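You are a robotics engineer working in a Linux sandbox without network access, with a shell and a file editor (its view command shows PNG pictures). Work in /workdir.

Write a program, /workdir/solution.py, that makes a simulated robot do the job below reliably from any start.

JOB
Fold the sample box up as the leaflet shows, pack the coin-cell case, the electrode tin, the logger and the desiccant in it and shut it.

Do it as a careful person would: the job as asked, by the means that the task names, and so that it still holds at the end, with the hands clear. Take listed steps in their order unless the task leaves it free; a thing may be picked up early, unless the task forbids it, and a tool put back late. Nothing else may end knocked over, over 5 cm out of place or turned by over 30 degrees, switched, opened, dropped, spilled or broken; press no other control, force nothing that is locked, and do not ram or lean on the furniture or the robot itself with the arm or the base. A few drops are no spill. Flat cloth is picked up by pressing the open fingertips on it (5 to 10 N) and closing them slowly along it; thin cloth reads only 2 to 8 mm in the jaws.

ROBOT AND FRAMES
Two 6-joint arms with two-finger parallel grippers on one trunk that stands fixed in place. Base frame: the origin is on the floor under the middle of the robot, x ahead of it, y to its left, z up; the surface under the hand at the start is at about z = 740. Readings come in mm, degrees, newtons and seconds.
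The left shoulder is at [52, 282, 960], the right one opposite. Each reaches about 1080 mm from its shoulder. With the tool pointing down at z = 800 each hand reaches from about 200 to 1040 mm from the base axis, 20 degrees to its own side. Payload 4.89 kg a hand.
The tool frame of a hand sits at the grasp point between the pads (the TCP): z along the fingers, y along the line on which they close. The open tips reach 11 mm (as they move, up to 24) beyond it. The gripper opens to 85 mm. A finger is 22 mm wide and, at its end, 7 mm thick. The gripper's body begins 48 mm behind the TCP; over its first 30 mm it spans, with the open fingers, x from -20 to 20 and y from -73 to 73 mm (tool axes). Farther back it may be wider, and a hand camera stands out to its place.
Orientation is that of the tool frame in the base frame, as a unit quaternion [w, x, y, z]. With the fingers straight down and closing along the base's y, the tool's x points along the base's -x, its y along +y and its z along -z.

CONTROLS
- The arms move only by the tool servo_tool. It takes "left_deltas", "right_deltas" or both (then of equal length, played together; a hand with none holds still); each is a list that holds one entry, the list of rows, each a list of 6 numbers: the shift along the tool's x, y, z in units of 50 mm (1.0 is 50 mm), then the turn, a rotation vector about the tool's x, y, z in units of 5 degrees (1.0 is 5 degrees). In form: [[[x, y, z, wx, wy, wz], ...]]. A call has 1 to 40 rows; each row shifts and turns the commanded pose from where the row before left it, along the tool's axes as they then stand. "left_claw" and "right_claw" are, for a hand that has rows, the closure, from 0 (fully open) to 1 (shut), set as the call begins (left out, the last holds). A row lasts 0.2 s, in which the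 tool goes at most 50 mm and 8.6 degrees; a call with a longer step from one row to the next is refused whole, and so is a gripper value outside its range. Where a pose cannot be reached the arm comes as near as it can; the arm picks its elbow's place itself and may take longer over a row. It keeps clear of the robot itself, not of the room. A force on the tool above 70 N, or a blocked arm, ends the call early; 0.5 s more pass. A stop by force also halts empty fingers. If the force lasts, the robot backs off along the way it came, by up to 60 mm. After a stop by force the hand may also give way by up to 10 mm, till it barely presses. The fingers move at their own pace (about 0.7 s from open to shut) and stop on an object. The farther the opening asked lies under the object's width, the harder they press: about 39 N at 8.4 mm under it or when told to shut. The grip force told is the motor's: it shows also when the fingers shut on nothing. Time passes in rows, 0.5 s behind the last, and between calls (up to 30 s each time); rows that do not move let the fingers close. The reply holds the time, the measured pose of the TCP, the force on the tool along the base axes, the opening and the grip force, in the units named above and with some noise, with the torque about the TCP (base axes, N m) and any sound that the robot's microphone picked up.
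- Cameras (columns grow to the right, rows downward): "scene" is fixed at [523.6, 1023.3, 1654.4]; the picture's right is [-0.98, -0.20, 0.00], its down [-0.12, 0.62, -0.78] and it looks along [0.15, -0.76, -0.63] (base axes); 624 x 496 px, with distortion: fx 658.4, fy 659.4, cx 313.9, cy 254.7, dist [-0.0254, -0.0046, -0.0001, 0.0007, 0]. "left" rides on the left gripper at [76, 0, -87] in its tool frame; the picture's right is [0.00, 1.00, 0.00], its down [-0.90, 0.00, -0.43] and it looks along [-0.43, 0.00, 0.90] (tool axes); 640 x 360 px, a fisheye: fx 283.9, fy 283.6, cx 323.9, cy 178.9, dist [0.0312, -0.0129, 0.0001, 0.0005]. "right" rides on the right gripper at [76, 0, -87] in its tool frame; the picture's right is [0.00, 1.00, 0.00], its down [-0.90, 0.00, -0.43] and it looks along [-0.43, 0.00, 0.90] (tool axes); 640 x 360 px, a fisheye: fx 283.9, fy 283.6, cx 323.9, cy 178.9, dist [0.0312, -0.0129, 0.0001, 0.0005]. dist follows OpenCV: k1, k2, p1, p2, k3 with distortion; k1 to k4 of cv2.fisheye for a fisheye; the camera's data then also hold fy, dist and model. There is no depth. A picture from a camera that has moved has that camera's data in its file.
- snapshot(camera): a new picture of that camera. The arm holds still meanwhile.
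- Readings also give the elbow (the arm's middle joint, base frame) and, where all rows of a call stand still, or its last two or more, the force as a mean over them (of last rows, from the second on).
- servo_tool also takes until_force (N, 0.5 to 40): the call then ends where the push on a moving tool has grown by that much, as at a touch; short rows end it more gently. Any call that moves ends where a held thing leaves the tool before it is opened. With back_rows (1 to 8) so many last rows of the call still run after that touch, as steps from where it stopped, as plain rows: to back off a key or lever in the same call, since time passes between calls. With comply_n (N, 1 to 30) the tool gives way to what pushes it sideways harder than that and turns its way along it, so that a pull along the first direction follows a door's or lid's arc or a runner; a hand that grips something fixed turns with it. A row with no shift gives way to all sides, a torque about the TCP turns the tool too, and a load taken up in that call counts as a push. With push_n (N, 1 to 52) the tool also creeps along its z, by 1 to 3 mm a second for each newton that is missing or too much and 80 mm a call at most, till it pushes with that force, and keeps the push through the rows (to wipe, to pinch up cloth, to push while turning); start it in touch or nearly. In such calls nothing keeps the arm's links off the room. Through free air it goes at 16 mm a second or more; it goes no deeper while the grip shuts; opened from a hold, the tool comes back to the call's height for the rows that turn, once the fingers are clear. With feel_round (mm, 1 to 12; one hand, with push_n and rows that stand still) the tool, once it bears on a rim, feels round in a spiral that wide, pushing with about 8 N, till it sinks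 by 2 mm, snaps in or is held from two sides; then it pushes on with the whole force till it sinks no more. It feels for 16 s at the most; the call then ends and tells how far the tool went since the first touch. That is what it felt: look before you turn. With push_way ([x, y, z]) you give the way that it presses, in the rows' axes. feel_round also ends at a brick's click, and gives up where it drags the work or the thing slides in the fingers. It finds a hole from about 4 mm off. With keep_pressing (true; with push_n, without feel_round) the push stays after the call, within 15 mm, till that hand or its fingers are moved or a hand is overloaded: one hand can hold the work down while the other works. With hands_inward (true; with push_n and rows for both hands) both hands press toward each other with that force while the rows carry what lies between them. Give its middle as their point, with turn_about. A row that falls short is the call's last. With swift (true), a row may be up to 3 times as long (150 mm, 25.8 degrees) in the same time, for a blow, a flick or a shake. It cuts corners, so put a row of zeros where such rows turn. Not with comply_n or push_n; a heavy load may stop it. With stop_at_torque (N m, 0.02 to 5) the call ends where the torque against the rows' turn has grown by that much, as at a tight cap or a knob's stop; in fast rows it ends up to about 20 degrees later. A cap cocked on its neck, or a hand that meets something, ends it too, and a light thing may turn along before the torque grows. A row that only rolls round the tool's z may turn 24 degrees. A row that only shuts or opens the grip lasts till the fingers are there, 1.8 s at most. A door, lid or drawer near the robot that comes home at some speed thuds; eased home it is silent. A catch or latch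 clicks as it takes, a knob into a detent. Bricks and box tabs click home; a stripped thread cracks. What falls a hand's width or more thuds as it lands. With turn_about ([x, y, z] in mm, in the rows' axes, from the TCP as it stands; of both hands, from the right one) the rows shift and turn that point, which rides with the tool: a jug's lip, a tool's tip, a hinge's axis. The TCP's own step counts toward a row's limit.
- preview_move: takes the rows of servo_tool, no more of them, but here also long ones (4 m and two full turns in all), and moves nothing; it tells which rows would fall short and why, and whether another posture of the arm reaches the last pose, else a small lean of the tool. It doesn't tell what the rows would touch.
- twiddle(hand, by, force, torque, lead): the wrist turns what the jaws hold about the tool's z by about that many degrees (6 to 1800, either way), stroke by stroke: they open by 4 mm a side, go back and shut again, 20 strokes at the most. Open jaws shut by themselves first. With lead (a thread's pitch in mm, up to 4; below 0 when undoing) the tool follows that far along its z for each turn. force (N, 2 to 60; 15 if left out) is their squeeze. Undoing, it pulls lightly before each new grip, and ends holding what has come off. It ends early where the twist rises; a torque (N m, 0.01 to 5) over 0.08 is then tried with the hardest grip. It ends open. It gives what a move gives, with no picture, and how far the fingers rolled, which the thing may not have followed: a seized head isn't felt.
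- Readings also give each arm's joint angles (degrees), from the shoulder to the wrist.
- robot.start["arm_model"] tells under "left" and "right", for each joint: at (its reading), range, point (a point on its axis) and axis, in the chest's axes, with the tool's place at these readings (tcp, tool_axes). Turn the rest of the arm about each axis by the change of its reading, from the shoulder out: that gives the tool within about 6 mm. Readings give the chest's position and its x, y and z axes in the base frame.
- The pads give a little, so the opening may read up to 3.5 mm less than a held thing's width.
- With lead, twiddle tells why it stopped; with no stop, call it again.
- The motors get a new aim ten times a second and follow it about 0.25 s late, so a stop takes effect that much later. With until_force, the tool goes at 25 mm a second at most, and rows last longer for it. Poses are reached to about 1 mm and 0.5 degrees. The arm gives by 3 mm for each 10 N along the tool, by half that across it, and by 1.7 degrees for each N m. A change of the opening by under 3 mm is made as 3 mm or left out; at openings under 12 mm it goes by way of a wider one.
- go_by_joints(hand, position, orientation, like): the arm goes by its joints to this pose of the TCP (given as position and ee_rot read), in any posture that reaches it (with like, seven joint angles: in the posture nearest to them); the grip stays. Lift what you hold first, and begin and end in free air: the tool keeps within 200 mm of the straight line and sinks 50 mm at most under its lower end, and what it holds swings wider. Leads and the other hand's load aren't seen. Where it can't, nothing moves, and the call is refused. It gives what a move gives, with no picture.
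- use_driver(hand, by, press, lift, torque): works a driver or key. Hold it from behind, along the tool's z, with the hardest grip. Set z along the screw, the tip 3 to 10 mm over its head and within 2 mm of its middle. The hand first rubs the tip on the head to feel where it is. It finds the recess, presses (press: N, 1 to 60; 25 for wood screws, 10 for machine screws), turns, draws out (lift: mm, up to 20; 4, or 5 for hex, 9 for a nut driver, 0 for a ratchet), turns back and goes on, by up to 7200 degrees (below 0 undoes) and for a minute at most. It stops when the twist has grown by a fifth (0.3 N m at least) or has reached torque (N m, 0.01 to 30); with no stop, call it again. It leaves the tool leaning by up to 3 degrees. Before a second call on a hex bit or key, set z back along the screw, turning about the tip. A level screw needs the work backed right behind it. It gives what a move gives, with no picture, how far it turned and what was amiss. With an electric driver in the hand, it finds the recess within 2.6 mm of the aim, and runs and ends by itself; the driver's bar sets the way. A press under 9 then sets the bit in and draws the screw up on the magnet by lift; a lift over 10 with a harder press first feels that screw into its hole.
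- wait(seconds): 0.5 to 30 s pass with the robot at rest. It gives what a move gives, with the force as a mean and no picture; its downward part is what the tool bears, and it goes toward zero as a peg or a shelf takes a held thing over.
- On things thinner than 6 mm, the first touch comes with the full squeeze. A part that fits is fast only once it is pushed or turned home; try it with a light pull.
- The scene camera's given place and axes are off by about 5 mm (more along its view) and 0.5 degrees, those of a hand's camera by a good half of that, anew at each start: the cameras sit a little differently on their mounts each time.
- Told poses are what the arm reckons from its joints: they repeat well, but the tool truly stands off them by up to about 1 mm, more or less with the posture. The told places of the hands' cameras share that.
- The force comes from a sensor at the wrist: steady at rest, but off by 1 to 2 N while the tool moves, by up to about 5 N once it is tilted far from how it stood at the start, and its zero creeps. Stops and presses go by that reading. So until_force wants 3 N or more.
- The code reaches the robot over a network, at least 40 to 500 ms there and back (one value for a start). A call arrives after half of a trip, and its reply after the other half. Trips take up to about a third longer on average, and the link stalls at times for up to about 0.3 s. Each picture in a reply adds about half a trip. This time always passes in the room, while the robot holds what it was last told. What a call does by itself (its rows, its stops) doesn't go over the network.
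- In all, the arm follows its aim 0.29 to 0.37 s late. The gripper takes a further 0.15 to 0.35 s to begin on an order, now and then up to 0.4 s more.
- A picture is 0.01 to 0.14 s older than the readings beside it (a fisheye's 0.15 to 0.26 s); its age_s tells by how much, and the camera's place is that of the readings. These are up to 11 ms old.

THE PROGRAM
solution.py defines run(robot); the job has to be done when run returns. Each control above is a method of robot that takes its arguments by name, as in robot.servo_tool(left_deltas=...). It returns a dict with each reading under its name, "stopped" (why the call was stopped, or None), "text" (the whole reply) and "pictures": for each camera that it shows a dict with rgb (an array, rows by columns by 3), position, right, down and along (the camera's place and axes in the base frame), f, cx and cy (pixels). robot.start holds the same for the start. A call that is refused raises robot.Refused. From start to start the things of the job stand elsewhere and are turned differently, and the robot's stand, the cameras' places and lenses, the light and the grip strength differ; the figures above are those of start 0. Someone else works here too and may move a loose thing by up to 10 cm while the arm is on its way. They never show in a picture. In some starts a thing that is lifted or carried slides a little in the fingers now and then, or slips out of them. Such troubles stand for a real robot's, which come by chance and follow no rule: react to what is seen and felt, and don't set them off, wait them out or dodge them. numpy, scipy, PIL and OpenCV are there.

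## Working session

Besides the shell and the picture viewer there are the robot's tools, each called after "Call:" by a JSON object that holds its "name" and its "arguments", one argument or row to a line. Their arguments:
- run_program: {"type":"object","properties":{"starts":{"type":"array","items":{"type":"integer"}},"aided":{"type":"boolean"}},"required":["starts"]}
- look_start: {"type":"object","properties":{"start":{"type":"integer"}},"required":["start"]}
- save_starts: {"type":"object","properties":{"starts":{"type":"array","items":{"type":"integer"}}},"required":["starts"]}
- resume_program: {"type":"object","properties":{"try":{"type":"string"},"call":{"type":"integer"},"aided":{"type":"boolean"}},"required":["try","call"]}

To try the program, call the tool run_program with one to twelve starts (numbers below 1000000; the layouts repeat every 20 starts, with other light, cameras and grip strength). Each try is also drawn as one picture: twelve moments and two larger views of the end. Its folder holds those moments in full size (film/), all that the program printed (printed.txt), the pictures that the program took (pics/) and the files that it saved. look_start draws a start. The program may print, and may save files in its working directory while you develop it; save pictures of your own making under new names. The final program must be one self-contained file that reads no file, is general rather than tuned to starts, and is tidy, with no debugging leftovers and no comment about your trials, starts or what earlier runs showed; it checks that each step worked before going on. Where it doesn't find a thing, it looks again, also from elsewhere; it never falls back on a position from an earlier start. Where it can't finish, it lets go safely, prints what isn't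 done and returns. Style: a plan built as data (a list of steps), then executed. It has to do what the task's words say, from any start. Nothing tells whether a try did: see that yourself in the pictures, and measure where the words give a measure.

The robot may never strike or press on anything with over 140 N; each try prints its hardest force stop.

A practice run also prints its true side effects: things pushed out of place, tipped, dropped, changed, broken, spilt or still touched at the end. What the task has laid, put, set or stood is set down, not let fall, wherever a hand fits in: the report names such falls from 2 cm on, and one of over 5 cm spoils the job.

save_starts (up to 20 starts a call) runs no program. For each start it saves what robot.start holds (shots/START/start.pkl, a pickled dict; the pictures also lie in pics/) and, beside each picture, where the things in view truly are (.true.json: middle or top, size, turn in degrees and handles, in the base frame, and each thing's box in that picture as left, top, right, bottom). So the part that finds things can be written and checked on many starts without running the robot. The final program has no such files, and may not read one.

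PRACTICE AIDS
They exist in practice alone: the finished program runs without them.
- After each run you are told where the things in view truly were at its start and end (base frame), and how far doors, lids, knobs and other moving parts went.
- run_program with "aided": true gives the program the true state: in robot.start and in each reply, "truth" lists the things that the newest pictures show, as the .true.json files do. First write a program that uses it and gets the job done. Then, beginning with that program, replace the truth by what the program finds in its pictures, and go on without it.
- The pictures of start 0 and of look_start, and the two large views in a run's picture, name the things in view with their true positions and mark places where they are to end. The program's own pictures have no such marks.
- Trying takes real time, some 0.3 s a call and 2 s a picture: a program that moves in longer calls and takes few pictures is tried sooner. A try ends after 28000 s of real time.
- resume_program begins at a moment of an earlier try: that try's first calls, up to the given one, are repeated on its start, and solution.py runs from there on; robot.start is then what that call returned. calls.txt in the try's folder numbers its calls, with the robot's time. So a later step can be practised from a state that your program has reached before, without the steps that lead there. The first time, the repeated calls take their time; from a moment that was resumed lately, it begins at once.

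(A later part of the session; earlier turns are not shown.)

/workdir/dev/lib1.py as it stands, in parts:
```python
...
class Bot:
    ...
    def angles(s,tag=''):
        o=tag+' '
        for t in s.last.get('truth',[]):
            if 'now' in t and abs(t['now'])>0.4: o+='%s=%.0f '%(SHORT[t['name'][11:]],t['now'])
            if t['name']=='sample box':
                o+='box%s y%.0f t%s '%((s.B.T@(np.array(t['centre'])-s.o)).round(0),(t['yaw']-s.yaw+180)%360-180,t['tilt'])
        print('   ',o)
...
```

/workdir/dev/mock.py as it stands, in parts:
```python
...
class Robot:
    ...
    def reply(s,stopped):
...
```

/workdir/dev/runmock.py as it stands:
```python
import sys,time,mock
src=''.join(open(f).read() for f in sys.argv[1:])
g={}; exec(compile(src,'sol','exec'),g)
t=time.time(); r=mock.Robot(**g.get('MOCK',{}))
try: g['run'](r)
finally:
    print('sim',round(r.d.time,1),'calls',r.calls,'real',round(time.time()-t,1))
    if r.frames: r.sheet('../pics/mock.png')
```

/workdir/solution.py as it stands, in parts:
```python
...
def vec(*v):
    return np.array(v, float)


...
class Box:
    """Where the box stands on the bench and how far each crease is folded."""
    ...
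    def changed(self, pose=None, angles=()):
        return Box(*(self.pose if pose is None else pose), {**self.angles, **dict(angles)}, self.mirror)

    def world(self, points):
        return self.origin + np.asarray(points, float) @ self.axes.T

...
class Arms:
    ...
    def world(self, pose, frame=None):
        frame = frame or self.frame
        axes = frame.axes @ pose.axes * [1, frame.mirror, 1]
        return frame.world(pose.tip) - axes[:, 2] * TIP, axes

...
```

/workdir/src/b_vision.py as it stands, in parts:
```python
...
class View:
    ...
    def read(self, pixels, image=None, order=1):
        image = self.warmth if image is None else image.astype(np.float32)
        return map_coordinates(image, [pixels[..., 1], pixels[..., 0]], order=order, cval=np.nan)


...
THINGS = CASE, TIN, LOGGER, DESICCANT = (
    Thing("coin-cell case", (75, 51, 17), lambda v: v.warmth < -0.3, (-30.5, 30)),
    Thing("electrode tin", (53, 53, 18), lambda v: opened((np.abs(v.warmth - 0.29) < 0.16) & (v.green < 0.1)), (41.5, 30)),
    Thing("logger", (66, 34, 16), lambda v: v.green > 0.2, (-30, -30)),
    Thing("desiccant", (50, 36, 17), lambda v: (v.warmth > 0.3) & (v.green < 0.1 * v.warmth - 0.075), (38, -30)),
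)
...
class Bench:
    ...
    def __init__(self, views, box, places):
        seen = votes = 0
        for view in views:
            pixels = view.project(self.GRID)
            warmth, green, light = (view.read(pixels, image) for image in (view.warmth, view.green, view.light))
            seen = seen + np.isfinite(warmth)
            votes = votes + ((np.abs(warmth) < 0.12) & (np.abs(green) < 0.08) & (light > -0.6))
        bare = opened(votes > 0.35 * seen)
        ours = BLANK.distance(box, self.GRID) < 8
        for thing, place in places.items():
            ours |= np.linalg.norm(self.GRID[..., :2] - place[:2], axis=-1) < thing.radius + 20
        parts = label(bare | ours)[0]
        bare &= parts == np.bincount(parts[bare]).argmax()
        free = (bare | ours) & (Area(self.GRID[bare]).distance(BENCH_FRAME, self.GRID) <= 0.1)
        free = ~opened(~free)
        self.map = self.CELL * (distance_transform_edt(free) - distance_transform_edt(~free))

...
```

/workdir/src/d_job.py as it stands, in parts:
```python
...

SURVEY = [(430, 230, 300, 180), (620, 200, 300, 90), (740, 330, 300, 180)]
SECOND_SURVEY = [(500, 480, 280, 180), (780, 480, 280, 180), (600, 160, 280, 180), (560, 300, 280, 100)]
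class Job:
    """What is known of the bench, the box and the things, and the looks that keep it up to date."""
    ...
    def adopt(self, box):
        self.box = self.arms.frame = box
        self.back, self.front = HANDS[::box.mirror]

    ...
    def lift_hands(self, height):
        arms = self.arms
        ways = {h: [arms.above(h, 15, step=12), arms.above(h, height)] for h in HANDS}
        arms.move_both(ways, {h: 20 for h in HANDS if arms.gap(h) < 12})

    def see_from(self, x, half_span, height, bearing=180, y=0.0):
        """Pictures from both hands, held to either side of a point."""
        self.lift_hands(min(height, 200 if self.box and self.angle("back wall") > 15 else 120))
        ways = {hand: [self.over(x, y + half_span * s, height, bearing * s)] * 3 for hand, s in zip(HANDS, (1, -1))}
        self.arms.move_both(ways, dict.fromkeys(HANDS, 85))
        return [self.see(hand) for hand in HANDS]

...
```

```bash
            if share > 0.6 and len(self.places) == len(THINGS):
                break
        if share < 0.6:
            self.mounts = {hand: np.zeros(6) for hand in HANDS}
            raise Trouble("the blank is not in sight")
        self.adopt(box)
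        self.bench = Bench(views, box, self.places)

    def look(self, focus):
        """Measures the box, the creases last worked on and the things, from either side of Y = focus."""
        x, y, _ = self.box.world((0, focus, 0))
        raised = max(self.angle("back wall"), self.expected.get("back wall", 0)) > 15
        self.lift_hands(220 if raised else 120)
        views = []
        for station in ((x - 25, 215, 260 if raised else 220), (x - 70, 170, 300)):
            views += self.see_from(*station, y=y)
            box, share = read_creases(views, self.box, self.expected) if self.expected else follow_box(views, self.box)
            if share > 0.5:
                break
        self.spot_things(views)
        if share < 0.35:
            raise Trouble("the box is not in sight")
        self.adopt(box)
        self.expected = {}

    def confirm(self, hand):
        """Makes sure, with this hand's camera, that the box is still where it was."""
        box, share = follow_box([self.see(hand)], self.box)
        if share > 0.35 and (np.abs(box.pose - self.box.pose) > (8, 8, 3)).any():
            self.adopt(box)
            raise Trouble("the box has been moved")

    def packed(self, thing):
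        return thing in self.places and (np.abs(self.box.local(thing.points(self.places[thing]))[:, :2]) < 80).all()


# ---------------------------------------------------------------- handling the things

GRIP_HEIGHT = 4


def hand_for(job, place):
    return HANDS[int(place[1] < job.box.pose[1])]


def travel_height(job, place):
    """How high the fingertips have to pass between this place and the middle of the box."""
    behind = job.box.local((*place[:2], BENCH_Z))[1] > 40
    return 190 if behind and job.angle("back wall") > 15 else 80


def find(job, thing):
    """Looks for a thing from all round the bench."""
    job.places.pop(thing, None)
    x, y, _ = job.box.pose
    for station in [(x, 300, 280, 180, y), (x, 130, 280, 180, y), *SURVEY, *SECOND_SURVEY]:
        if thing in job.spot_things(job.see_from(*station)):
            return
    raise Trouble(f"the {thing.name} is not in sight")


def grips(job, thing, any_way):
    """The ways to grip a thing, the roomiest first: room for the fingers, nearest neighbour, bearing and width."""
    x, y, yaw = job.places[thing]
    others = {t: t.points(p)[:, :2] for t, p in job.places.items() if t is not thing}
    ways = [(yaw, thing.size[1])] + [(yaw + 90, thing.size[0])] * any_way
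    found = []
    for bearing, width in [(b, thing.size[0]) for b in (180, 150, 210, 120, 240, 90)] if thing.round else ways:
        rooms = {None: 8}
        for other, points in others.items():
            local = np.abs((points - (x, y)) @ turn(EZ, bearing)[:2, :2])
            rooms[other] = (local - (11, width / 2 + 20)).max(1).min()
        nearest = min(rooms, key=rooms.get)
        found.append((rooms[nearest], nearest, 180 + wrap(bearing, 180), width))
    return sorted(found, key=lambda grip: -grip[0])


def hover(job, thing, any_way):
    """Brings a hand over a thing, as seen from close above. Gives the hand and its grip."""
    arms = job.arms
    for _ in range(4):
        if thing not in job.places:
            find(job, thing)
        x, y, _ = place = job.places[thing]
        hand, (_, _, bearing, width) = hand_for(job, place), grips(job, thing, any_way)[0]
        height = max(travel_height(job, place), 100)
        way = [arms.above(hand, height), job.over(x, y, height, bearing)] + [job.over(x, y, 100, bearing)] * 3
        arms.move(hand, way, gap=85)
        if thing not in job.spot_things([job.see(hand)]):
            find(job, thing)
        elif np.linalg.norm(job.places[thing][:2] - (x, y)) < 20:
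            return hand, grips(job, thing, any_way)[0]
    raise Trouble(f"the {thing.name} doesn't show from close by")


def set_down(job, hand, spot, floor):
    """Lowers what the hand holds till it stands, and lets go."""
    arms = job.arms
    x, y, _ = spot.tip
    arms.move(hand, [spot, at(x, y, floor + 26, step=25)], carrying=True)
    arms.settle(hand)
    arms.move(hand, [at(x, y, floor + GRIP_HEIGHT - 2, step=5)], touch=5)
    arms.move(hand, arms.stay(hand, 4) + [arms.above(hand, 40, step=15)] + [arms.above(hand, 110)] * 3, arms.gap(hand) + 7)


def carry(job, thing, hand, grip, height, destination, floor):
    """Picks up the thing under the hand and sets it down below the pose that destination(bearing) gives."""
    arms = job.arms
    _, _, bearing, width = grip
    x, y, _ = job.places[thing]
    arms.settle(hand)
    arms.move(hand, [job.over(x, y, 60, bearing)] + [job.over(x, y, 30, bearing, 15)] * 2, gap=min(width + 16, 85))
    if arms.move(hand, [job.over(x, y, GRIP_HEIGHT, bearing, 5)], touch=8):
        raise Trouble(f"the fingers met something beside the {thing.name}")
    arms.move(hand, arms.stay(hand, 4), gap=width - 9)
    if abs(arms.gap(hand) - width + 1) > 5:
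        arms.move(hand, arms.stay(hand, 3), gap=min(arms.gap(hand) + 16, 85))
        raise Trouble(f"the {thing.name} is not in the fingers")
    del job.places[thing]
    goal = destination(bearing)
    try:
        arms.move(hand, [arms.above(hand, 20, step=10), arms.above(hand, height, step=30),
                         at(*goal.tip[:2], height, goal.axes, 30)], carrying=True)
        set_down(job, hand, slowly(goal, 30), floor)
    except Trouble:
        if abs(arms.gap(hand) - width + 1) < 4:
            arms.move(hand, [arms.above(hand, height)])
            set_down(job, hand, job.over(x, y, height, bearing), 0)
        raise
    job.spot_things([job.see(hand)])


def set_aside(job, thing, areas):
    """Moves a thing to the nearest free spot that is well outside these areas."""
    hand, grip = hover(job, thing, any_way=True)
    place = job.places[thing]
    spots = Bench.GRID[::3, ::3].reshape(-1, 3)
    free = (job.bench.room(spots) > thing.radius + 30) & (np.abs(spots[:, 1]) < 580)
    free &= (np.linalg.norm(spots[:, :2], axis=1) < 950) & (spots[:, 1] * place[1] > 0)
    for box, area in areas:
        free &= area.distance(box, spots) > thing.radius + 20
    for other, its_place in job.places.items():
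        if other is not thing:
            free &= np.linalg.norm(spots[:, :2] - its_place[:2], axis=1) > thing.radius + other.radius + 30
    if not free.any():
        raise Trouble(f"there is no free spot for the {thing.name}")
    x, y, _ = min(spots[free], key=lambda spot: np.linalg.norm(spot[:2] - place[:2]))
    carry(job, thing, hand, grip, 30, lambda bearing: job.over(x, y, 30, bearing), 0)


def pack(job, thing):
    hand, grip = hover(job, thing, any_way=False)
    if job.packed(thing):
        return
    if grip[0] < 1 and not job.packed(grip[1]):
        set_aside(job, grip[1], [(job.box, WORK_AREA)])
        job.lift_hands(220)
        hand, grip = hover(job, thing, any_way=False)
    height = travel_height(job, job.places[thing])
    carry(job, thing, hand, grip, height, lambda _: at(*thing.slot, 80, tool()), CARD)


# ---------------------------------------------------------------- making room

FINGER_SPOTS = [(x * s, y, 0) for s in (1, -1) for x, y in
                ((166, -22), (166, 32), (152, 228), (152, 282), (148, 115), (148, -115), (26, 382), (26, -229))]
WORK_AREA = Area(BLANK_CORNERS + [spot[:2] for spot in FINGER_SPOTS])


def in_the_way(job, areas):
    return [thing for thing, place in job.places.items()
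            if any(area.distance(box, thing.points(place)).min() < 6 for box, area in areas)]


def clear_away(job, areas):
    """Sets aside the things within these areas. Tells whether there were any."""
    things = in_the_way(job, areas)
    for thing in things:
        set_aside(job, thing, areas + [(job.box, BLANK)])
    return bool(things)


def awkwardness(job, box):
    """The work goes best with the blank square to the robot, between the arms, and with bench under all fingers."""
    room = job.bench.room(box.world(FINGER_SPOTS)).min()
    askew, aside = abs(wrap(box.pose[2], 180)), abs(box.world((0, 76, 0))[1])
    return 3 * max(0, 14 - room) + 2 * max(0, askew - 3) + 0.3 * max(0, aside - 60)


def route(start, end, count):
    return [start.changed(start.pose + (end.pose - start.pose) * k / count) for k in range(1, count + 1)]


def swept(start, end):
    return [(box, BLANK) for box in route(start, end, 5)] + [(end, WORK_AREA)]


def best_place(job):
    """Where the box is to stand: where it is, unless another place is clearly better."""
    box = job.box
    now = awkwardness(job, box)
    if now < 30:
        return box
    square = box.pose[2] - wrap(box.pose[2], 180)
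    options = [box.changed((x, y, square + yaw))
               for x in range(440, 820, 8) for y in range(-200, 201, 20) for yaw in (-7, -3, 0, 3, 7)]
    costs = np.array([awkwardness(job, b) + 0.03 * np.abs(b.pose - box.pose).sum() for b in options])
    good = np.argsort(costs)[:250]
    best = options[min(good, key=lambda i: costs[i] + 15 * len(in_the_way(job, swept(box, options[i]))))]
    return best if awkwardness(job, best) < now - 20 else box


def slide_box(job, target):
    """Takes the box by a side that stands up and slides it over the bench."""
    arms, hand = job.arms, job.back
    side = max(SIDES, key=lambda side: job.angle(f"{side} side") > 60)
    handle = at(SIDES[side] * (84 + 30 * cos(job.angle(f"{side} side"))), 30, 30, tool(90), 20)
    arms.move(hand, [at(*handle.tip[:2], 100, handle.axes)], gap=34)
    job.confirm(job.front)
    arms.settle(hand)
    arms.move(hand, [handle])
    arms.move(hand, arms.stay(hand, 4), gap=0)
    rows = int(max(np.abs(target.pose - job.box.pose) / (10, 10, 2))) + 1
    try:
        arms.move(hand, [arms.taken_from(box, handle) for box in route(job.box, target, rows)])
    finally:
        job.adopt(target)
    arms.move(hand, arms.stay(hand, 4) + [arms.above(hand, 100)], gap=30)


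def make_room(job, focus):
    """Sees to it that the box stands well and that nothing lies where the fingers go."""
    for _ in range(3):
        target = best_place(job)
        if clear_away(job, swept(job.box, target) if target is not job.box else [(target, WORK_AREA)]):
            job.look(focus)
        if target is job.box:
            return
        slide_box(job, target)
        job.look(focus)
E
cat > e_folds.py <<'E'


# ---------------------------------------------------------------- folding

def hold_down(job, hand, x, y, lean, gap, brace=0):
    """Presses the box on the bench with open fingertips, the wrist leaning away from the other hand."""
    arms = job.arms
    bearing, other = (-90, job.back) if hand == job.front else (90, job.front)
    axes = tool(bearing, lean, bearing)
    arms.move(hand, [at(x, y, 130, axes), at(x, y, 90)], gap)
    job.confirm(other)
    arms.settle(hand)
    arms.move(hand, [at(x, y, 10, axes, 30), at(x, y, -14, step=8)])
    force = arms.force(hand)
    if force[2] < 15 or arms.tip(hand)[2] > 9:
        raise Trouble("the holding hand doesn't bear on the card")
    arms.pin(hand, Pose(vec(x, y, -14) + vec(force[0] + brace, force[1], 0) / arms.STIFFNESS, axes))


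class Fold:
    """The poses of a hand that works on a panel of this length, which points out from its crease along the bench."""

    def __init__(self, crease, middle, out, length, axes):
        self.crease, self.middle, self.out, self.length, self.axes = crease, vec(*middle, 0), vec(*out, 0), length, axes

    def beside(self, distance, z, finger=0, yaw=0, roll=0, step=45):
        """The fingers' narrow sides face the crease, and the hand is turned about the corner of one finger."""
        corner, turned = np.cross(EZ, self.out) * 22 * finger, turn(EZ, yaw) @ turn(self.out, roll)
        tip = self.middle + self.out * distance + EZ * z + corner - turned @ (corner - 11 * self.out)
        return Pose(tip, turned @ self.axes, step)

    def pushing(self, angle, radius, along=0, step=45):
        """The fingertips' edge lies on the panel's outer face."""
        distance, z = radius * cos(angle) + CARD / 2 * sin(angle), radius * sin(angle) + CARD / 2 * (1 - cos(angle))
        return Pose(self.beside(distance, z).tip + EY * along, self.axes, step)

    def pry(self, job, hand, bite=8):
        """Presses one finger against the panel's edge, lifts the edge by friction and slips the other one under.

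        Gives the way that does the lifting, up to about 50 degrees.
        """
        arms, edge = job.arms, self.length
        inner = edge - bite
        arms.move(hand, [self.beside(edge + 8, 100, 1, 5), self.beside(edge + 8, 20, 1, 5)] + [self.beside(edge + 8, 14, 1, 5)] * 2, 30)
        arms.settle(hand)
        if job.angle(self.crease) > 12:
            return [self.beside(edge + 6, 3, step=8), self.beside(0.6 * edge, 0.35 * edge, step=12)]
        arms.move(hand, [self.beside(edge + 6, -1.5, 1, 5, step=5), self.beside(inner, -1.5, 1, 5, step=5)])
        for further in (4, 8):
            if arms.force(hand) @ self.out < 6:
                arms.move(hand, [self.beside(inner - further, -1.5, 1, 5)])
        offset = (arms.tip(hand) - self.beside(edge, 0, 1, 5).tip) @ self.out
        if arms.force(hand) @ self.out < 4 or abs(offset) > 9:
            arms.move(hand, [self.beside(edge + 10, 3, 1, 5, step=8)])
            raise Trouble(f"the finger didn't find the edge of the {self.crease}")
        job.adopt(job.box.changed((*job.box.world(offset * self.out)[:2], job.box.pose[2])))
        way = [self.beside(inner, -1.5, 1, 5), self.beside(inner, 7, 1, 5, 8), self.beside(inner, 0, -1, -3, 8)]
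        for angle, ease, twist in ((16, 0, 1), (26, 1, 0.5), (36, 3, 0), (48, 5, 0)):
            way.append(self.beside((inner + ease) * cos(angle), edge * sin(angle) - 7, -1, -3 * twist, 8 * twist))
        return way


def fold_side(job):
    """Folds the roomier of the sides that are still down, far enough over for it to spring back upright."""
    arms, hand = job.arms, job.back
    spots = {side: [(s * x, y, 0) for x, y in rectangle(135, 168, -30, 40)] for side, s in SIDES.items()}
    down = [side for side in SIDES if job.angle(f"{side} side") < SIDE_UP]
    side = max(down, key=lambda side: min(job.bench.room(job.box.world(spots[side])).min(), 8))
    if clear_away(job, [(job.box, Area(spots[side]))]):
        job.look(TRAY)
    s = SIDES[side]
    hold_down(job, job.front, -18 * s, -35, 25, 52, brace=8 * s)
    job.expected = {f"{side} side": 90, f"{side} back ear": -34, f"{side} front ear": -34}
    fold = Fold(f"{side} side", (84 * s, 5), (s, 0), 51, tool())
    way = fold.pry(job, hand)
    arms.move(hand, way + [Pose(fold.beside(12, 32).tip + 10 * EY, tool(), 12), fold.pushing(115, 38, 25, 12)])
    arms.move(hand, [fold.pushing(angle, 42, 25) for angle in (130, 140, 147, 155)], gap=0)
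    x, _, z = arms.tip(hand)
    reached = np.degrees(np.arctan2(z - 1.4, x * s - 95)) + 2.3
    arms.move(hand, [fold.pushing(155 + np.clip(1.1 * (154 - reached), -4, 8), 42, 25)] * 22)
    arms.move(hand, [fold.pushing(125, 42, 25), at(115 * s, 30, 50), at(120 * s, 30, 90)], gap=12)


def fold_ear(job, side, end):
    """Sweeps an ear in and presses it toward its side; at the front, sets that side upright again."""
    arms, s, e = job.arms, SIDES[side], ENDS[end]
    if end == "back":
        hand = job.back
        hold_down(job, job.front, 0, -35, 25, 56)
    else:
        hand = job.front
        hold_down(job, job.back, 0, 25, 20, 70)
    job.expected = {f"{side} {end} ear": 87, f"{side} side": 86}

    def spot(x, y, z=17, step=45):
        return at(x * s, y * e, z, tool(), step)

    arms.move(hand, [spot(136, 106, 100)] + [spot(136, 106, 75)] * 2, gap=0)
    arms.settle(hand)
    sweep = [spot(*xy) for xy in ((122, 124), (98, 128), (72, 124), (52, 106), (46, 80), (48, 62))]
    arms.move(hand, [spot(136, 106, step=30), *sweep] + [spot(58, 60, step=6)] * 15)
    arms.move(hand, [spot(44, 66), spot(42, 100), spot(45, 115, 45), spot(60, 115, 75)], gap=10)
    if end == "front":
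        nudge = [spot(118, 55, 80), spot(118, 55, 36)] + [spot(95, 55, 36, 8)] * 3 + [spot(112, 55, 36, 8), spot(112, 55, 80)]
        arms.move(hand, nudge, gap=14)


def fold_front_wall(job):
    """Stands the front wall up against the ears and breaks the crease of the wall top over them."""
    arms, hand = job.arms, job.front
    hold_down(job, job.back, 0, 25, 20, 70)
    job.expected = {"front wall": 49, "wall top": 34, "inner wall": 1}
    fold = Fold("front wall", (0, -89), (0, -1), 107, tool(-90))
    way = fold.pry(job, hand, bite=6)
    way += [fold.beside(50, 85, step=20), fold.beside(25, 90, step=15), fold.beside(2, 92, step=12)]
    way += [fold.beside(-43 * sin(angle), 54 + 43 * cos(angle)) for angle in (15, 30, 45, 60, 72, 80)]
    arms.move(hand, way + way[-1:] * 10)
    arms.move(hand, [fold.beside(-20, 95), fold.beside(20, 115), fold.beside(75, 100)])


def roll_front_wall(job):
    """Rolls the inner wall over between the open fingers, squeezes the two walls together and clicks the tabs home."""
    arms, hand = job.arms, job.front
    hold_down(job, job.back, 0, 25, 20, 70)
    job.expected = {"front wall": 89, "wall top": 89, "inner wall": 90}

    def outer_finger(y, z, lean, gap=44, step=5):
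        axes = tool(180, lean, -90)
        return Pose(vec(0, y, z) + vec(0, cos(lean), sin(lean)) * gap / 2 + axes[:, 2] * tips_drawn_back(gap), axes, step)

    arms.move(hand, [at(0, -200, 150, tool(180, 30, -90)), outer_finger(-174, 45, 50, step=45)], gap=44)
    arms.settle(hand)
    arms.move(hand, [outer_finger(-154, 32, 50, step=45), outer_finger(-99, 42, 50, step=15)])
    for way in (((-99, 35, 42),), ((-97, 29, 34),), ((-94, 24, 26), (-91, 16, 15))):
        arms.move(hand, [outer_finger(*spot) for spot in way])
    arms.move(hand, [outer_finger(-91, 14, 8, 22, 45)] * 2, gap=22)
    arms.move(hand, [at(0, -82, 15, tool())] * 3 + [at(0, -83, 18), at(0, -85, 22)] + [at(0, -86, 23)] * 2, gap=0)
    y = arms.tip(hand)[1]
    arms.move(hand, [at(0, y, 3, step=5)])
    arms.move(hand, [at(0, y, 17)] * 3 + [at(0, y, 70)], gap=30)
    arms.move(hand, [at(0, y, 70)] * 2 + [at(0, y, 56), at(0, y, 43, step=5)], gap=0)
    arms.move(hand, [at(0, y, 100)], gap=20)


def fold_wing(job, side):
    """Folds a wing nearly flat on the lid, so that it springs back to just past upright."""
    arms, hand, s = job.arms, job.back, SIDES[side]
    hold_down(job, job.front, -12 * s, 212, 21, 46, brace=8 * s)
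    job.expected = {f"{side} wing": 95}
    fold = Fold(f"{side} wing", (79.6 * s, 255), (s, 0), 42, tool())
    way = fold.pry(job, hand)
    arms.move(hand, way + [Pose(fold.beside(10, 26).tip + 8 * EY, tool(), 12), fold.pushing(115, 29, 13, 12)])
    arms.move(hand, [fold.pushing(angle, 33, 13) for angle in (130, 142, 153, 163) + (168,) * 24], gap=0)
    arms.move(hand, [fold.pushing(150, 33, 13), fold.pushing(125, 33, 13), at(111 * s, 268, 41), at(116 * s, 268, 90)], 12)


def fold_flap(job):
    """Folds the flap only a little past upright: it is to spring out against the front wall and keep the lid shut."""
    arms, hand = job.arms, job.back
    hold_down(job, job.front, 0, 205, 21, 50)
    job.expected = {"flap": 52}
    fold = Fold("flap", (0, 308.2), (0, 1), 43, tool(90))
    arms.move(hand, fold.pry(job, hand) + [fold.beside(10, 26, step=12), fold.pushing(110, 30, step=12)])
    arms.move(hand, [at(0, 335, 30, step=15), at(0, 365, 42, step=15), at(0, 375, 70)], gap=40)


def fold_back_wall(job):
    """Takes the lid by its flap, stands the back wall up and lets it down again as far as it springs back."""
    arms, hand, flap = job.arms, job.back, job.angle("flap")
    hold_down(job, job.front, 0, -15, 27, 60)
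    job.expected = {"back wall": 31, "lid": 0, "flap": flap}

    def pinch(angle, depth=21, step=45):
        slope, radius = angle + np.interp(angle, (38, 90), (flap, 38)), 219.2 + min(angle / 8, 2.5)
        tip = vec(0, 89 + radius * cos(angle) + depth * cos(slope), 1.4 + radius * sin(angle) + depth * sin(slope))
        return Pose(tip, tool(180, 90 - slope, 90), step)

    start = max(job.angle("back wall"), 0)
    arms.move(hand, [pinch(start, 120), pinch(start, 60)], gap=34)
    arms.settle(hand)
    arms.move(hand, [pinch(start, step=15)])
    arms.move(hand, [pinch(start)] * 3, gap=0)
    arms.move(hand, [pinch(angle) for angle in [*np.arange(start + 5, 88, 5), *[88] * 9]], carrying=True)
    arms.move(hand, [pinch(angle) for angle in (*range(82, 39, -6), 38)], carrying=True)
    arms.move(hand, [pinch(38)] * 3 + [pinch(38, 70)], gap=40)


# ---------------------------------------------------------------- shutting

LID_LENGTH, HINGE_HEIGHT = 168, 52.7


def against_front_wall(y, z, step=45):
    """The front hand, leaning, with the edge of its fingertips at this point."""
    axes = tool(-90, 45, -90)
    return Pose(vec(0, y, z) + axes[:, 0] * 11 + axes[:, 2] * tips_drawn_back(50), axes, step)


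def behind_lid(y, z, lean=40, offset=7, step=45):
    """The back hand, open by 70 mm, with the inner face of its front finger this far behind a point."""
    axes = tool(180, lean, 90)
    return Pose(vec(0, y, z) + (35 + offset) * vec(0, cos(lean), -sin(lean)) + axes[:, 2] * tips_drawn_back(70), axes, step)


def on_lid(opening, radius, step=45):
    y, z = 89 - radius * cos(opening), HINGE_HEIGHT + radius * sin(opening)
    return behind_lid(y + CARD / 2 * sin(opening), z + CARD / 2 * cos(opening), step=step)


def astride_hinge(opening, y, step):
    """One finger of the back hand on the back wall, the other one on the lid."""
    lean = opening + np.degrees(np.arcsin((1.4 - 2 * sin(opening) + 11 * cos(opening)) / 70))
    return behind_lid(y, 41.7, lean, -70, step)


def astride_flap(opening, beyond, hinge, lift=0, tilt=23, step=45):
    """One finger of the front hand, open by 60 mm, on the lid; the other one lower and this far beyond its edge."""
    forward, up = vec(0, -cos(opening), sin(opening)), vec(0, sin(opening), cos(opening))
    axes = tool(180, tilt - opening, -90)
    middle = forward * (LID_LENGTH + beyond - 30 * cos(tilt)) + up * (CARD / 2 + lift - 30 * sin(tilt))
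    return Pose(vec(0, hinge, HINGE_HEIGHT) + middle + axes[:, 2] * tips_drawn_back(60), axes, step)


def shut_lid(job):
    """The back hand brings the lid down; the front hand takes it over, tucks the flap in and presses it home."""
    arms, back, front = job.arms, job.back, job.front
    arms.move(front, [against_front_wall(-130, 150), against_front_wall(-115, 70)], gap=50)
    job.confirm(back)
    job.expected = {"back wall": 88, "lid": 92, "flap": 86}
    arms.settle(front)
    arms.move(front, [against_front_wall(-110, 46), against_front_wall(-91.5, 46, 10)])
    arms.move(back, [behind_lid(340, 260), behind_lid(340, 95)], gap=70)
    arms.settle(back)
    arc = [behind_lid(89 + 205 * cos(a) + 1.4 * sin(a), 1.4 + 205 * sin(a) - 1.4 * cos(a)) for a in range(26, 91, 8)]
    arms.move(back, [behind_lid(290, 85), *arc])
    arms.move(back, [on_lid(80, 140), on_lid(70, 125), on_lid(60, 110), on_lid(50, 96)])
    arms.move(back, [on_lid(44, 88), on_lid(38, 80, 10), astride_hinge(30, 93, 8), astride_hinge(24, 91.5, 6)], swing=3)

    arms.move(front, [against_front_wall(-125, 46, 15), at(0, -170, 130, tool(-135, 30, -90)),
                      astride_flap(24, 50, 89, 50), astride_flap(24, 32, 89, 22)], gap=60)
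    arms.settle(front)
    arms.move_both({front: [astride_flap(24, 32, 89, 8, step=8), astride_flap(22, 30, 88, step=5)],
                    back: [astride_hinge(24, 88, 1)]})
    arms.move(back, [behind_lid(87.5, 47, 46, -70)], swing=4)
    for opening, beyond, hinge, step in ((21, 10, 86, 7), (20, 0, 85, 5), (19, -7, 84, 5)):
        arms.move_both({front: [astride_flap(opening, beyond, hinge, step=step)],
                        back: [behind_lid(hinge - 0.5, 47, 46, -70, 0.5)]}, swing=4)
    arms.move(front, [astride_flap(14, -7, 84, step=5), astride_flap(9.5, -7, 84, step=5)])
    arms.move(front, [astride_flap(9.5, 4, 84, step=5), astride_flap(9, 9, 84, tilt=14, step=5)], swing=3)
    arms.move(front, [astride_flap(a, 10, 84, tilt=a + 3) for a in (7, 5, 3, 1) + (-1.5,) * 8])

    tip = arms.aim(back).tip
    arms.move(back, [Pose(tip + (0, 6, 2), step=3), Pose(tip + (0, 40, 30), step=15), Pose(tip + (0, 100, 130))])
    arms.move(front, [arms.above(front, 64, step=3), arms.above(front, 120)])
E
cat > f_plan.py <<'E'


# ---------------------------------------------------------------- the plan

# The focus is the Y on which the looks are centred; with room, the box is first put where the fingers can get at it.
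Step = namedtuple("Step", "name action arguments done focus room")

TRAY, LID, WHOLE = 15, 170, 60
SIDE_UP = 75
TRIES = 4


def folded(least):
    return lambda job: all(job.angle(crease) >= angle for crease, angle in least.items())


def sides_up(count):
    return lambda job: sum(job.angle(f"{side} side") >= SIDE_UP for side in SIDES) >= count


def is_packed(thing):
    return lambda job: job.packed(thing)


def is_shut(job):
    return job.angle("back wall") > 83 and job.angle("back wall") + job.angle("lid") > 177.5


PLAN = [
    Step("fold up one side", fold_side, (), sides_up(1), TRAY, False),
    Step("fold up the other side", fold_side, (), sides_up(2), TRAY, True),
    *[Step(f"fold in the {side} {end} ear", fold_ear, (side, end), folded({f"{side} {end} ear": 72}), TRAY, True)
      for end in ("back", "front") for side in ("near", "far")],
    Step("fold up the front wall", fold_front_wall, (), folded({"front wall": 35, "wall top": 20}), TRAY, True),
    Step("roll the inner wall over", roll_front_wall, (), folded({"front wall": 82, "wall top": 70, "inner wall": 70}), TRAY, True),
    *[Step(f"fold up the {side} wing", fold_wing, (side,), folded({f"{side} wing": 90}), LID, True) for side in SIDES],
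    Step("fold up the flap", fold_flap, (), folded({"flap": 38}), LID, True),
    Step("fold up the back wall", fold_back_wall, (), folded({"back wall": 20}), LID, False),
    *[Step(f"pack the {thing.name}", pack, (thing,), is_packed(thing), WHOLE, False) for thing in THINGS],
    Step("shut the lid", shut_lid, (), is_shut, WHOLE, False),
]


def attempt(job, name, action, *arguments):
    try:
        action(*arguments)
    except (Trouble, job.robot.Refused) as trouble:
        print(f"{name}: {trouble}")
        return False
    return True


def work(job, step):
    if step.room:
        make_room(job, step.focus)
    step.action(job, *step.arguments)


def carry_out(job, step, focus):
    """Works on a step till a look shows it done."""
    for _ in range(TRIES):
        if step.done(job):
            return True
        if focus != step.focus:
            attempt(job, step.name, job.look, step.focus)
            focus = step.focus
        attempt(job, step.name, work, job, step)
        if not any(attempt(job, step.name, job.look, step.focus) for _ in range(2)):
            return False
    return step.done(job)


def run(robot):
    job = Job(robot)
    left_to_do = list(PLAN)
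    if any(attempt(job, "survey", job.survey) for _ in range(2)):
        focus = None
        while left_to_do and carry_out(job, left_to_do[0], focus):
            focus = left_to_do.pop(0).focus
    attempt(job, "clear the hands", job.lift_hands, 220)
    print("Not done: " + "; ".join(step.name for step in left_to_do) if left_to_do else "The box is packed and shut.")
E
cat > ../dev/aid.py <<'E'


# ---- development logging
np.set_printoptions(suppress=True,precision=1,linewidth=250)
_log=open('log.txt','w',buffering=1)
def L(*a): print(*a,file=_log)
SH={'right side':'RS','left side':'LS','right front ear':'RFE','left front ear':'LFE','right back ear':'RBE','left back ear':'LBE','front wall':'FW','wall top':'WT','inner wall':'IW','back wall':'BW','lid':'LID','lid flap':'FL','right lid wing':'RW','left lid wing':'LW'}
_T={}; _J=[None]; _N=[0]
def _mine(n,m):
    n=n.replace('lid wing','wing').replace('lid flap','flap')
    return n.replace('right','far' if m>0 else 'near').replace('left','near' if m>0 else 'far')
def _sh(n): return ''.join(w[0] for w in n.split()).upper() if ' ' in n else n
class _R:
    def __init__(s,r): s.r=r; s.start=r.start; s.Refused=r.Refused; s.note(r.start)
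    def note(s,o):
        s.fresh={}
        for t in o.get('truth',[]): _T[t['name']]=t; s.fresh[t['name']]=t
        return o
    def snapshot(s,**k): _N[0]+=1; return s.note(s.r.snapshot(**k))
    def wait(s,**k): _N[0]+=1; return s.note(s.r.wait(**k))
    def servo_tool(s,**k):
        _N[0]+=1; o=s.note(s.r.servo_tool(**k))
        ex=[l for l in o['text'].split('\n') if not l.startswith(('time','left_','right_','chest','left joints','right joints','stopped','stops so'))]
        if o['stopped'] or ex: L('   !',_N[0],(o['stopped'] or '')[:110],*ex)
        return o
def _truth(job,T=None):
    o=''
    for n,t in (T or _T).items():
        if 'now' in t and abs(t['now'])>0.6: o+='%s=%.0f '%(_sh(_mine(n[11:],job.box.mirror)),t['now'])
    t=_T.get('sample box')
    if t: o='box%s y%.0f '%(job.box.local(t['centre'])[:2],wrap(t['yaw']-job.box.pose[2]))+o
    return o
_mb=Arms.move_both
def _move_both(s,ways,gaps=(),**k):
    import sys
    f=sys._getframe(1)
    if f.f_code.co_name=='move': f=f.f_back
    try: return _mb(s,ways,gaps,**k)
    finally:
        if f.f_code.co_name not in ('see_from','lift_hands'):
            o='   m%d %s:%d'%(_N[0],f.f_code.co_name,f.f_lineno)
            for h in ways: o+=' |%s %s e%s F%s g%.0f'%(h[0],s.tip(h),s.tip(h)-s.aim(h).tip,s.force(h),s.gap(h))
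            L(o,_truth(_J[0],s.robot.fresh) if _J[0].box and _T else '')
Arms.move_both=_move_both
_fb=follow_box; _S=[0]
def follow_box(v,b,c=()):
    r=_fb(v,b,c); _S[0]=r[1]; return r
_look=Job.look
def look(job,focus):
    ex=list(job.expected)
    try: _look(job,focus)
    finally:
        tr={_mine(n[11:],job.box.mirror):t['now'] for n,t in _T.items() if 'now' in t}
        L('  look %d t%.0f %s q%.2f'%(_N[0],job.arms.state['time'],job.box.pose,_S[0]),' '.join('%s=%.0f/%.0f'%(_sh(c),job.angle(c),tr.get(c,-99)) for c in ex),'| true',_truth(job))
        o=' '.join('%s%s'%(t.name[:3],p[:2]-_T[t.name]['centre'][:2]) for t,p in job.places.items() if t.name in _T and np.abs(p[:2]-_T[t.name]['centre'][:2]).max()>4)
        o+=' '.join(' no-'+t.name[:3] for t in THINGS if t not in job.places)
        if o: L('     things off',o)
        import pickle; pickle.dump((job.box,job.mounts,job.references,{t.name:p for t,p in job.places.items()}).__getitem__(slice(1,4))+(job.box.pose,job.box.angles,ex),open('state%03d.pkl'%_N[0],'wb'))
Job.look=look
_conf=Job.confirm
def confirm(job,h):
    try: _conf(job,h)
    finally: L('   confirm %d q%.2f'%(_N[0],_S[0]))
Job.confirm=confirm
_att=attempt
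def attempt(job,name,action,*a):
    _J[0]=job
    if action is work: L('STEP',name,_N[0])
    def act(*a):
        try: action(*a)
        except Exception as e: L('  TROUBLE',_N[0],repr(e)[:160]); raise
    return _att(job,name,act,*a)
_run=run
def run(robot):
    _run(_R(robot)); L('END',_J[0].arms.state['time'])
E
cat > ../dev/build.sh <<'E'
cd /workdir/src; cat a_base.py b_vision.py c_arms.py d_job.py e_folds.py f_plan.py > ../final.py; cp ../final.py ../solution.py
[ "$1" = final ] || { for f in aid.py "$@"; do cat ../dev/$f >> ../solution.py; done; }
cd ..; python3 -m pyflakes final.py 2>/dev/null; python3 -c "import runpy; runpy.run_path('final.py')"; wc -l final.py
E
bash ../dev/build.sh; cd ../dev; sed -i "s/for f in ('a_base.py','b_vision.py'))/for f in ('a_base.py','b_vision.py','c_arms.py','d_job.py','e_folds.py','f_plan.py'))/" vt.py
cat > v9.py <<'E'
exec(open('vt.py').read())
IT=json.load(open('items.json')); ims=[]
class Rb:
    start=pickle.load(open('../shots/12/start.pkl','rb'))
for k in range(10):
    job=Job(Rb); vs=runviews('../runs/035_start2%d'%k,[85]*8+[0]*4,job.references)
    it=iter([vs[0:2],vs[2:4],vs[4:6],vs[6:8],vs[8:10],vs[10:12],[]]); job.see_from=lambda *a:next(it)
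    t=time.time(); job.survey(); t1=time.time()-t; tg=best_place(job); t2=time.time()-t-t1
    err=[np.abs(job.places[th][:2]-IT[str(k)][th.name]['centre'][:2]).max() if th in job.places else 99 for th in THINGS]
    w=in_the_way(job,swept(job.box,tg))
    print(k,job.box.pose-P[k],np.array(err),'%.1f %.1f'%(t1,t2),job.box.pose,tg.pose,'awk %.0f %.0f'%(awkwardness(job,job.box),awkwardness(job,tg)),[t.name for t in w],[round(job.bench.room(job.box.world([(s*x,y,0) for x,y in rectangle(135,168,-30,40)])).min()) for s in (1,-1)])
    im=np.dstack([np.clip(job.bench.map*3+(job.bench.map>0)*60,0,200).astype(np.uint8)]*3)
    cell=lambda p:((np.asarray(p)[:,1::-1]-(-800,200))/4).astype(np.int32)
    for b,c in ((job.box,(255,160,0)),(tg,(0,255,0))):
        for p in PANELS.values(): cv2.polylines(im,[cell(b.world([(*q,0) for q in p.outline]))],True,c)
    for q in cell(tg.world(FINGER_SPOTS)): cv2.circle(im,tuple(q),1,(255,0,0),-1)
    for th,p in job.places.items(): cv2.fillConvexPoly(im,cv2.convexHull(cell(th.points(p))),(255,0,255) if th in w else (0,0,255))
    ims.append(np.ascontiguousarray(im[::-1,::-1]))
save(ims,4)
E
python3 v9.py
```

```text
1246 final.py
0 [ 1.05  0.8  -0.06] [1.28 1.18 2.34 1.99] 4.5 0.4 [658.69  32.07 172.07] [696.  40. 177.] awk 180 0 [] [106, -26]
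1 [-0.2   0.2  -0.17] [0.5  1.61 0.47 2.1 ] 12.7 0.3 [ 482.97 -145.29  -10.03] [ 496. -120.   -0.] awk 72 0 [] [106, -8]
2 [-0.66  0.33  0.04] [0.13 0.47 0.92 1.3 ] 4.0 0.3 [684.07 108.6  -25.24] [688. -20.  -3.] awk 132 0 [] [35, 59]
3 [ 0.98  0.61 -0.09] [1.15 3.44 1.08 1.24] 12.9 0.0 [605.02  27.63 179.06] [605.02  27.63 179.06] awk 0 0 ['coin-cell case'] [68, 20]
4 [ 0.58  0.84 -0.06] [0.46 1.22 0.65 0.98] 3.9 0.3 [641.22 -40.08   8.63] [688. -40.  -0.] awk 243 0 [] [116, -43]
5 [ 0.98 -1.23  0.05] [1.17 0.98 2.79 1.51] 4.0 0.3 [755.74 -61.49 -26.94] [736. -80.   0.] awk 96 0 [] [76, 80]
6 [-1.37 -1.04 -0.13] [0.71 0.99 1.4  1.06] 4.0 0.0 [784.29 -39.96 178.87] [784.29 -39.96 178.87] awk 17 17 [] [85, 53]
7 [ 0.58 -0.55  0.04] [0.49 1.21 0.69 0.85] 3.9 0.4 [550.18 126.2  159.91] [592. 160. 177.] awk 392 12 [] [58, -37]
8 [-0.54  1.31 -0.01] [0.56 1.89 0.76 0.4 ] 3.9 0.3 [559.67 -32.52 -29.07] [ 568. -100.   -3.] awk 147 0 [] [54, 34]
9 [ 0.24 -0.91 -0.11] [1.56 0.21 1.27 2.3 ] 13.1 0.0 [ 711.24 -142.82    2.24] [ 711.24 -142.82    2.24] awk 2 2 [] [37, 78]
```

View /workdir/pics/a.png

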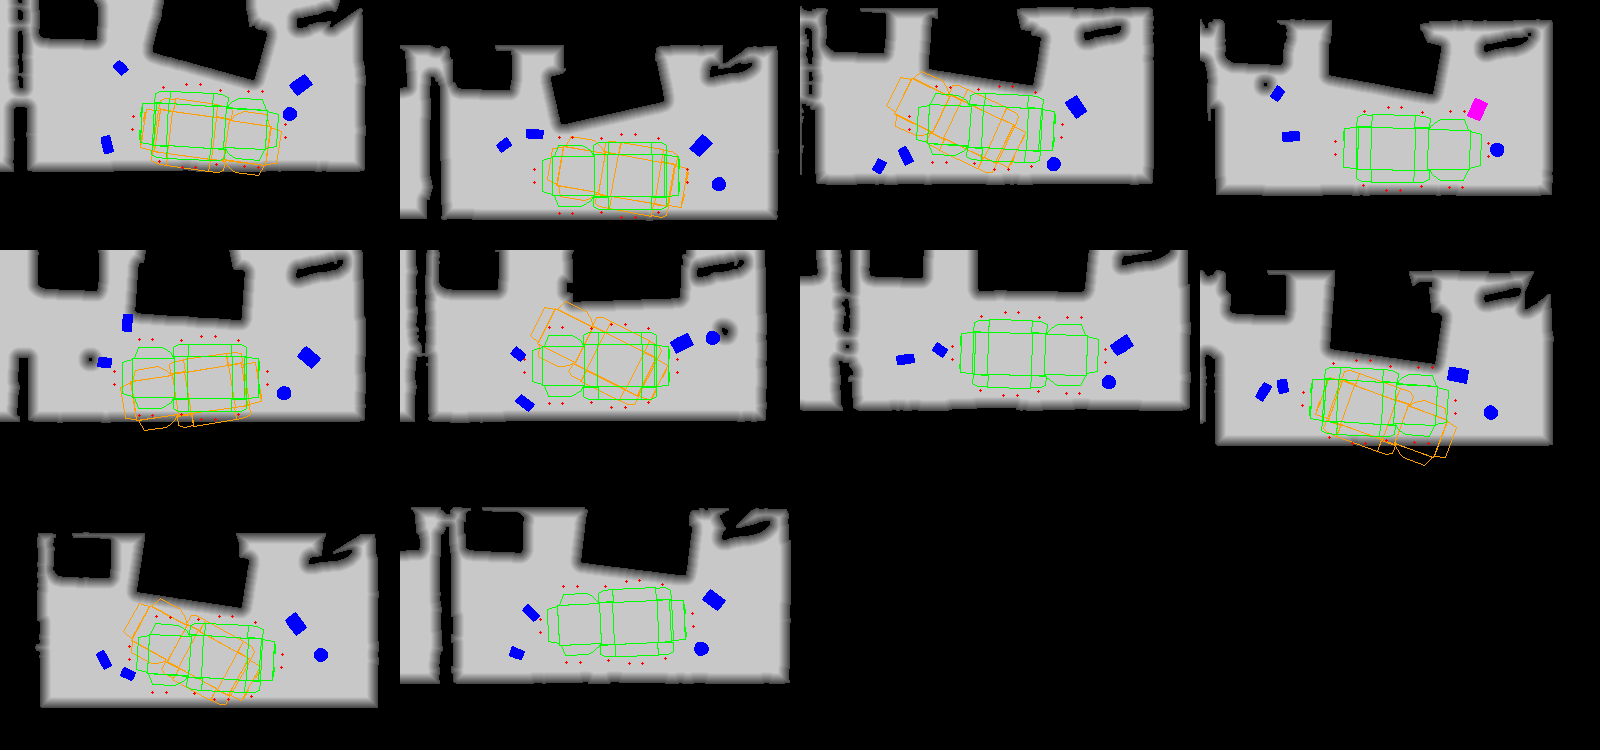

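```bash
cd /workdir/dev; python3 - <<'E'
s=open('../src/d_job.py').read()
s=s.replace("SURVEY = [(430, 230, 300, 180), (620, 200, 300, 90), (740, 330, 300, 180)]","SURVEY = [(440, 230, 300, 180), (620, 200, 300, 90), (590, 390, 300, 180), (770, 330, 300, 180)]")
open('../src/d_job.py','w').write(s)
s=open('../src/b_vision.py').read()
s=s.replace("< thing.radius + 20\n","< thing.radius + 36\n")
open('../src/b_vision.py','w').write(s)
E
cat > mockjob.py <<'E'

MOCK=dict(box=(560,-30,-8),items={'coin-cell case':(697,-307,79),'electrode tin':(560,-280,47),'logger':(853,273,90),'desiccant':(751,183,65)})
class _B:
    def room(s,p): p=np.asarray(p); return np.minimum(p[...,0]-400,800-p[...,0])
def _upd(job):
    T={t['name']:t for t in job.robot.r.reply(None)['truth']}; t=T['sample box']; b=Box(*t['centre'][:2],t['yaw'])
    job.adopt(b.changed(angles={_mine(n[11:],b.mirror):t['now'] for n,t in T.items() if 'now' in t}))
    for th in THINGS: job.places[th]=vec(*T[th.name]['centre'][:2],T[th.name]['yaw'])
def _sv(job): job.see_from(*SURVEY[0]); _upd(job); job.bench=_B()
def _lk(job,focus):
    x,y,_=job.box.world((0,focus,0)); job.lift_hands(220); job.see_from(x-25,215,240,y=y); _upd(job); job.expected={}
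    L('  look',job.box.pose,{_sh(c):round(a) for c,a in job.box.angles.items() if abs(a)>1})
Job.survey=_sv; Job.look=_lk; Job.confirm=lambda j,h:None; Job.see=lambda j,h:None
def _sp(job,v): _b=job.box; _upd(job); job.adopt(_b); return THINGS
Job.spot_things=_sp
E
bash build.sh mockjob.py; timeout 550 python3 runmock.py ../solution.py; grep -v '^   m' log.txt | grep -v '^   !' | cut -c1-220
```

```text
1246 final.py
The box is packed and shut.
sim 624.3 calls 294 real 95.2
  look [560. -30.  -8.] {}
STEP fold up one side 5
  look [561.5 -30.1  -7.9] {'FS': 90}
STEP fold up the other side 16
  look [561.5 -30.1  -7.9] {'FS': 90}
  look [591.2 -20.    3. ] {'FS': 90}
  look [590.7 -21.4   2.9] {'FS': 90, 'NS': 90}
STEP fold in the near back ear 46
  look [590.8 -22.2   3. ] {'FS': 90, 'NS': 90, 'NBE': 88}
STEP fold in the far back ear 54
  look [590.8 -22.2   3. ] {'FS': 90, 'NS': 90, 'NBE': 88}
  look [591.2 -22.2   3. ] {'FS': 90, 'NS': 90, 'NBE': 88}
  look [591.3 -23.2   3.2] {'FS': 90, 'FBE': 89, 'NS': 90, 'NBE': 88}
STEP fold in the near front ear 81
  look [591.4 -21.5   3. ] {'FS': 90, 'FBE': 89, 'NS': 90, 'NBE': 88, 'NFE': 88}
STEP fold in the far front ear 90
  look [591.7 -19.8   2.8] {'FS': 90, 'FBE': 89, 'FFE': 88, 'NS': 90, 'NBE': 88, 'NFE': 88}
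STEP fold up the front wall 99
  look [591.7 -17.    2.7] {'FW': 49, 'WT': 35, 'FS': 90, 'FBE': 89, 'FFE': 88, 'NS': 90, 'NBE': 88, 'NFE': 88}
STEP roll the inner wall over 108
  look [591.8 -15.4   2.6] {'FW': 90, 'WT': 90, 'IW': 90, 'FS': 90, 'FBE': 89, 'FFE': 90, 'NS': 90, 'NBE': 88, 'NFE': 90}
  look [591.8 -15.4   2.6] {'FW': 90, 'WT': 90, 'IW': 90, 'FS': 90, 'FBE': 89, 'FFE': 90, 'NS': 90, 'NBE': 88, 'NFE': 90}
STEP fold up the far wing 127
  look [593.4 -15.4   2.5] {'FW': 97, 'WT': 90, 'IW': 90, 'FS': 90, 'FBE': 89, 'FFE': 90, 'NS': 90, 'NBE': 88, 'NFE': 90}
STEP fold up the near wing 137
  look [592.6 -15.4   2.6] {'FW': 97, 'WT': 90, 'IW': 90, 'FS': 90, 'FBE': 89, 'FFE': 90, 'NS': 90, 'NW': 97, 'NBE': 88, 'NFE': 90}
STEP fold up the flap 147
  look [592.1 -19.3   2.7] {'FW': 97, 'WT': 90, 'IW': 90, 'flap': 53, 'FS': 90, 'FBE': 89, 'FFE': 90, 'NS': 90, 'NW': 97, 'NBE': 88, 'NFE': 90}
STEP fold up the back wall 156
  look [588.2 -13.    6.3] {'FW': 97, 'WT': 90, 'IW': 90, 'BW': 37, 'flap': 53, 'FS': 90, 'FBE': 89, 'FFE': 90, 'NS': 90, 'NW': 97, 'NBE': 88, 'NFE': 90}
  look [585.7  -8.    8.7] {'FW': 97, 'WT': 90, 'IW': 90, 'BW': 37, 'flap': 53, 'FS': 90, 'FBE': 89, 'FFE': 90, 'NS': 90, 'NW': 97, 'NBE': 88, 'NFE': 90}
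STEP pack the coin-cell case 170
  look [570.   16.4  22.8] {'FW': 97, 'WT': 90, 'IW': 90, 'BW': 37, 'flap': 53, 'FS': 90, 'FBE': 89, 'FFE': 90, 'NS': 90, 'NW': 97, 'NBE': 88, 'NFE': 90}
STEP pack the electrode tin 181
  look [551.9  34.7  38.8] {'FW': 97, 'WT': 90, 'IW': 90, 'BW': 37, 'flap': 53, 'FS': 90, 'FBE': 89, 'FFE': 90, 'NS': 90, 'NW': 97, 'NBE': 88, 'NFE': 90}
STEP pack the logger 192
  look [528.9  41.7  54. ] {'FW': 97, 'WT': 90, 'IW': 90, 'BW': 37, 'flap': 53, 'FS': 90, 'FBE': 89, 'FFE': 90, 'NS': 90, 'NW': 97, 'NBE': 88, 'NFE': 90}
STEP pack the desiccant 203
  look [510.9  36.7  63.4] {'FW': 97, 'WT': 90, 'IW': 90, 'BW': 37, 'flap': 53, 'FS': 90, 'FBE': 89, 'FFE': 90, 'NS': 90, 'NW': 97, 'NBE': 88, 'NFE': 90}
STEP shut the lid 214
  look [510.4   4.4  63.2] {'FW': 97, 'WT': 90, 'IW': 90, 'BW': 85, 'lid': 91, 'flap': 87, 'FS': 90, 'FBE': 89, 'FFE': 90, 'NS': 90, 'NW': 97, 'NBE': 89, 'NFE': 90}
STEP shut the lid 234
  look [516.5  -7.3  63.6] {'FW': 96, 'WT': 90, 'IW': 90, 'BW': 86, 'lid': 93, 'flap': 84, 'FS': 90, 'FBE': 89, 'FFE': 90, 'NS': 90, 'NW': 97, 'NBE': 89, 'NFE': 90}
END 624.3
```

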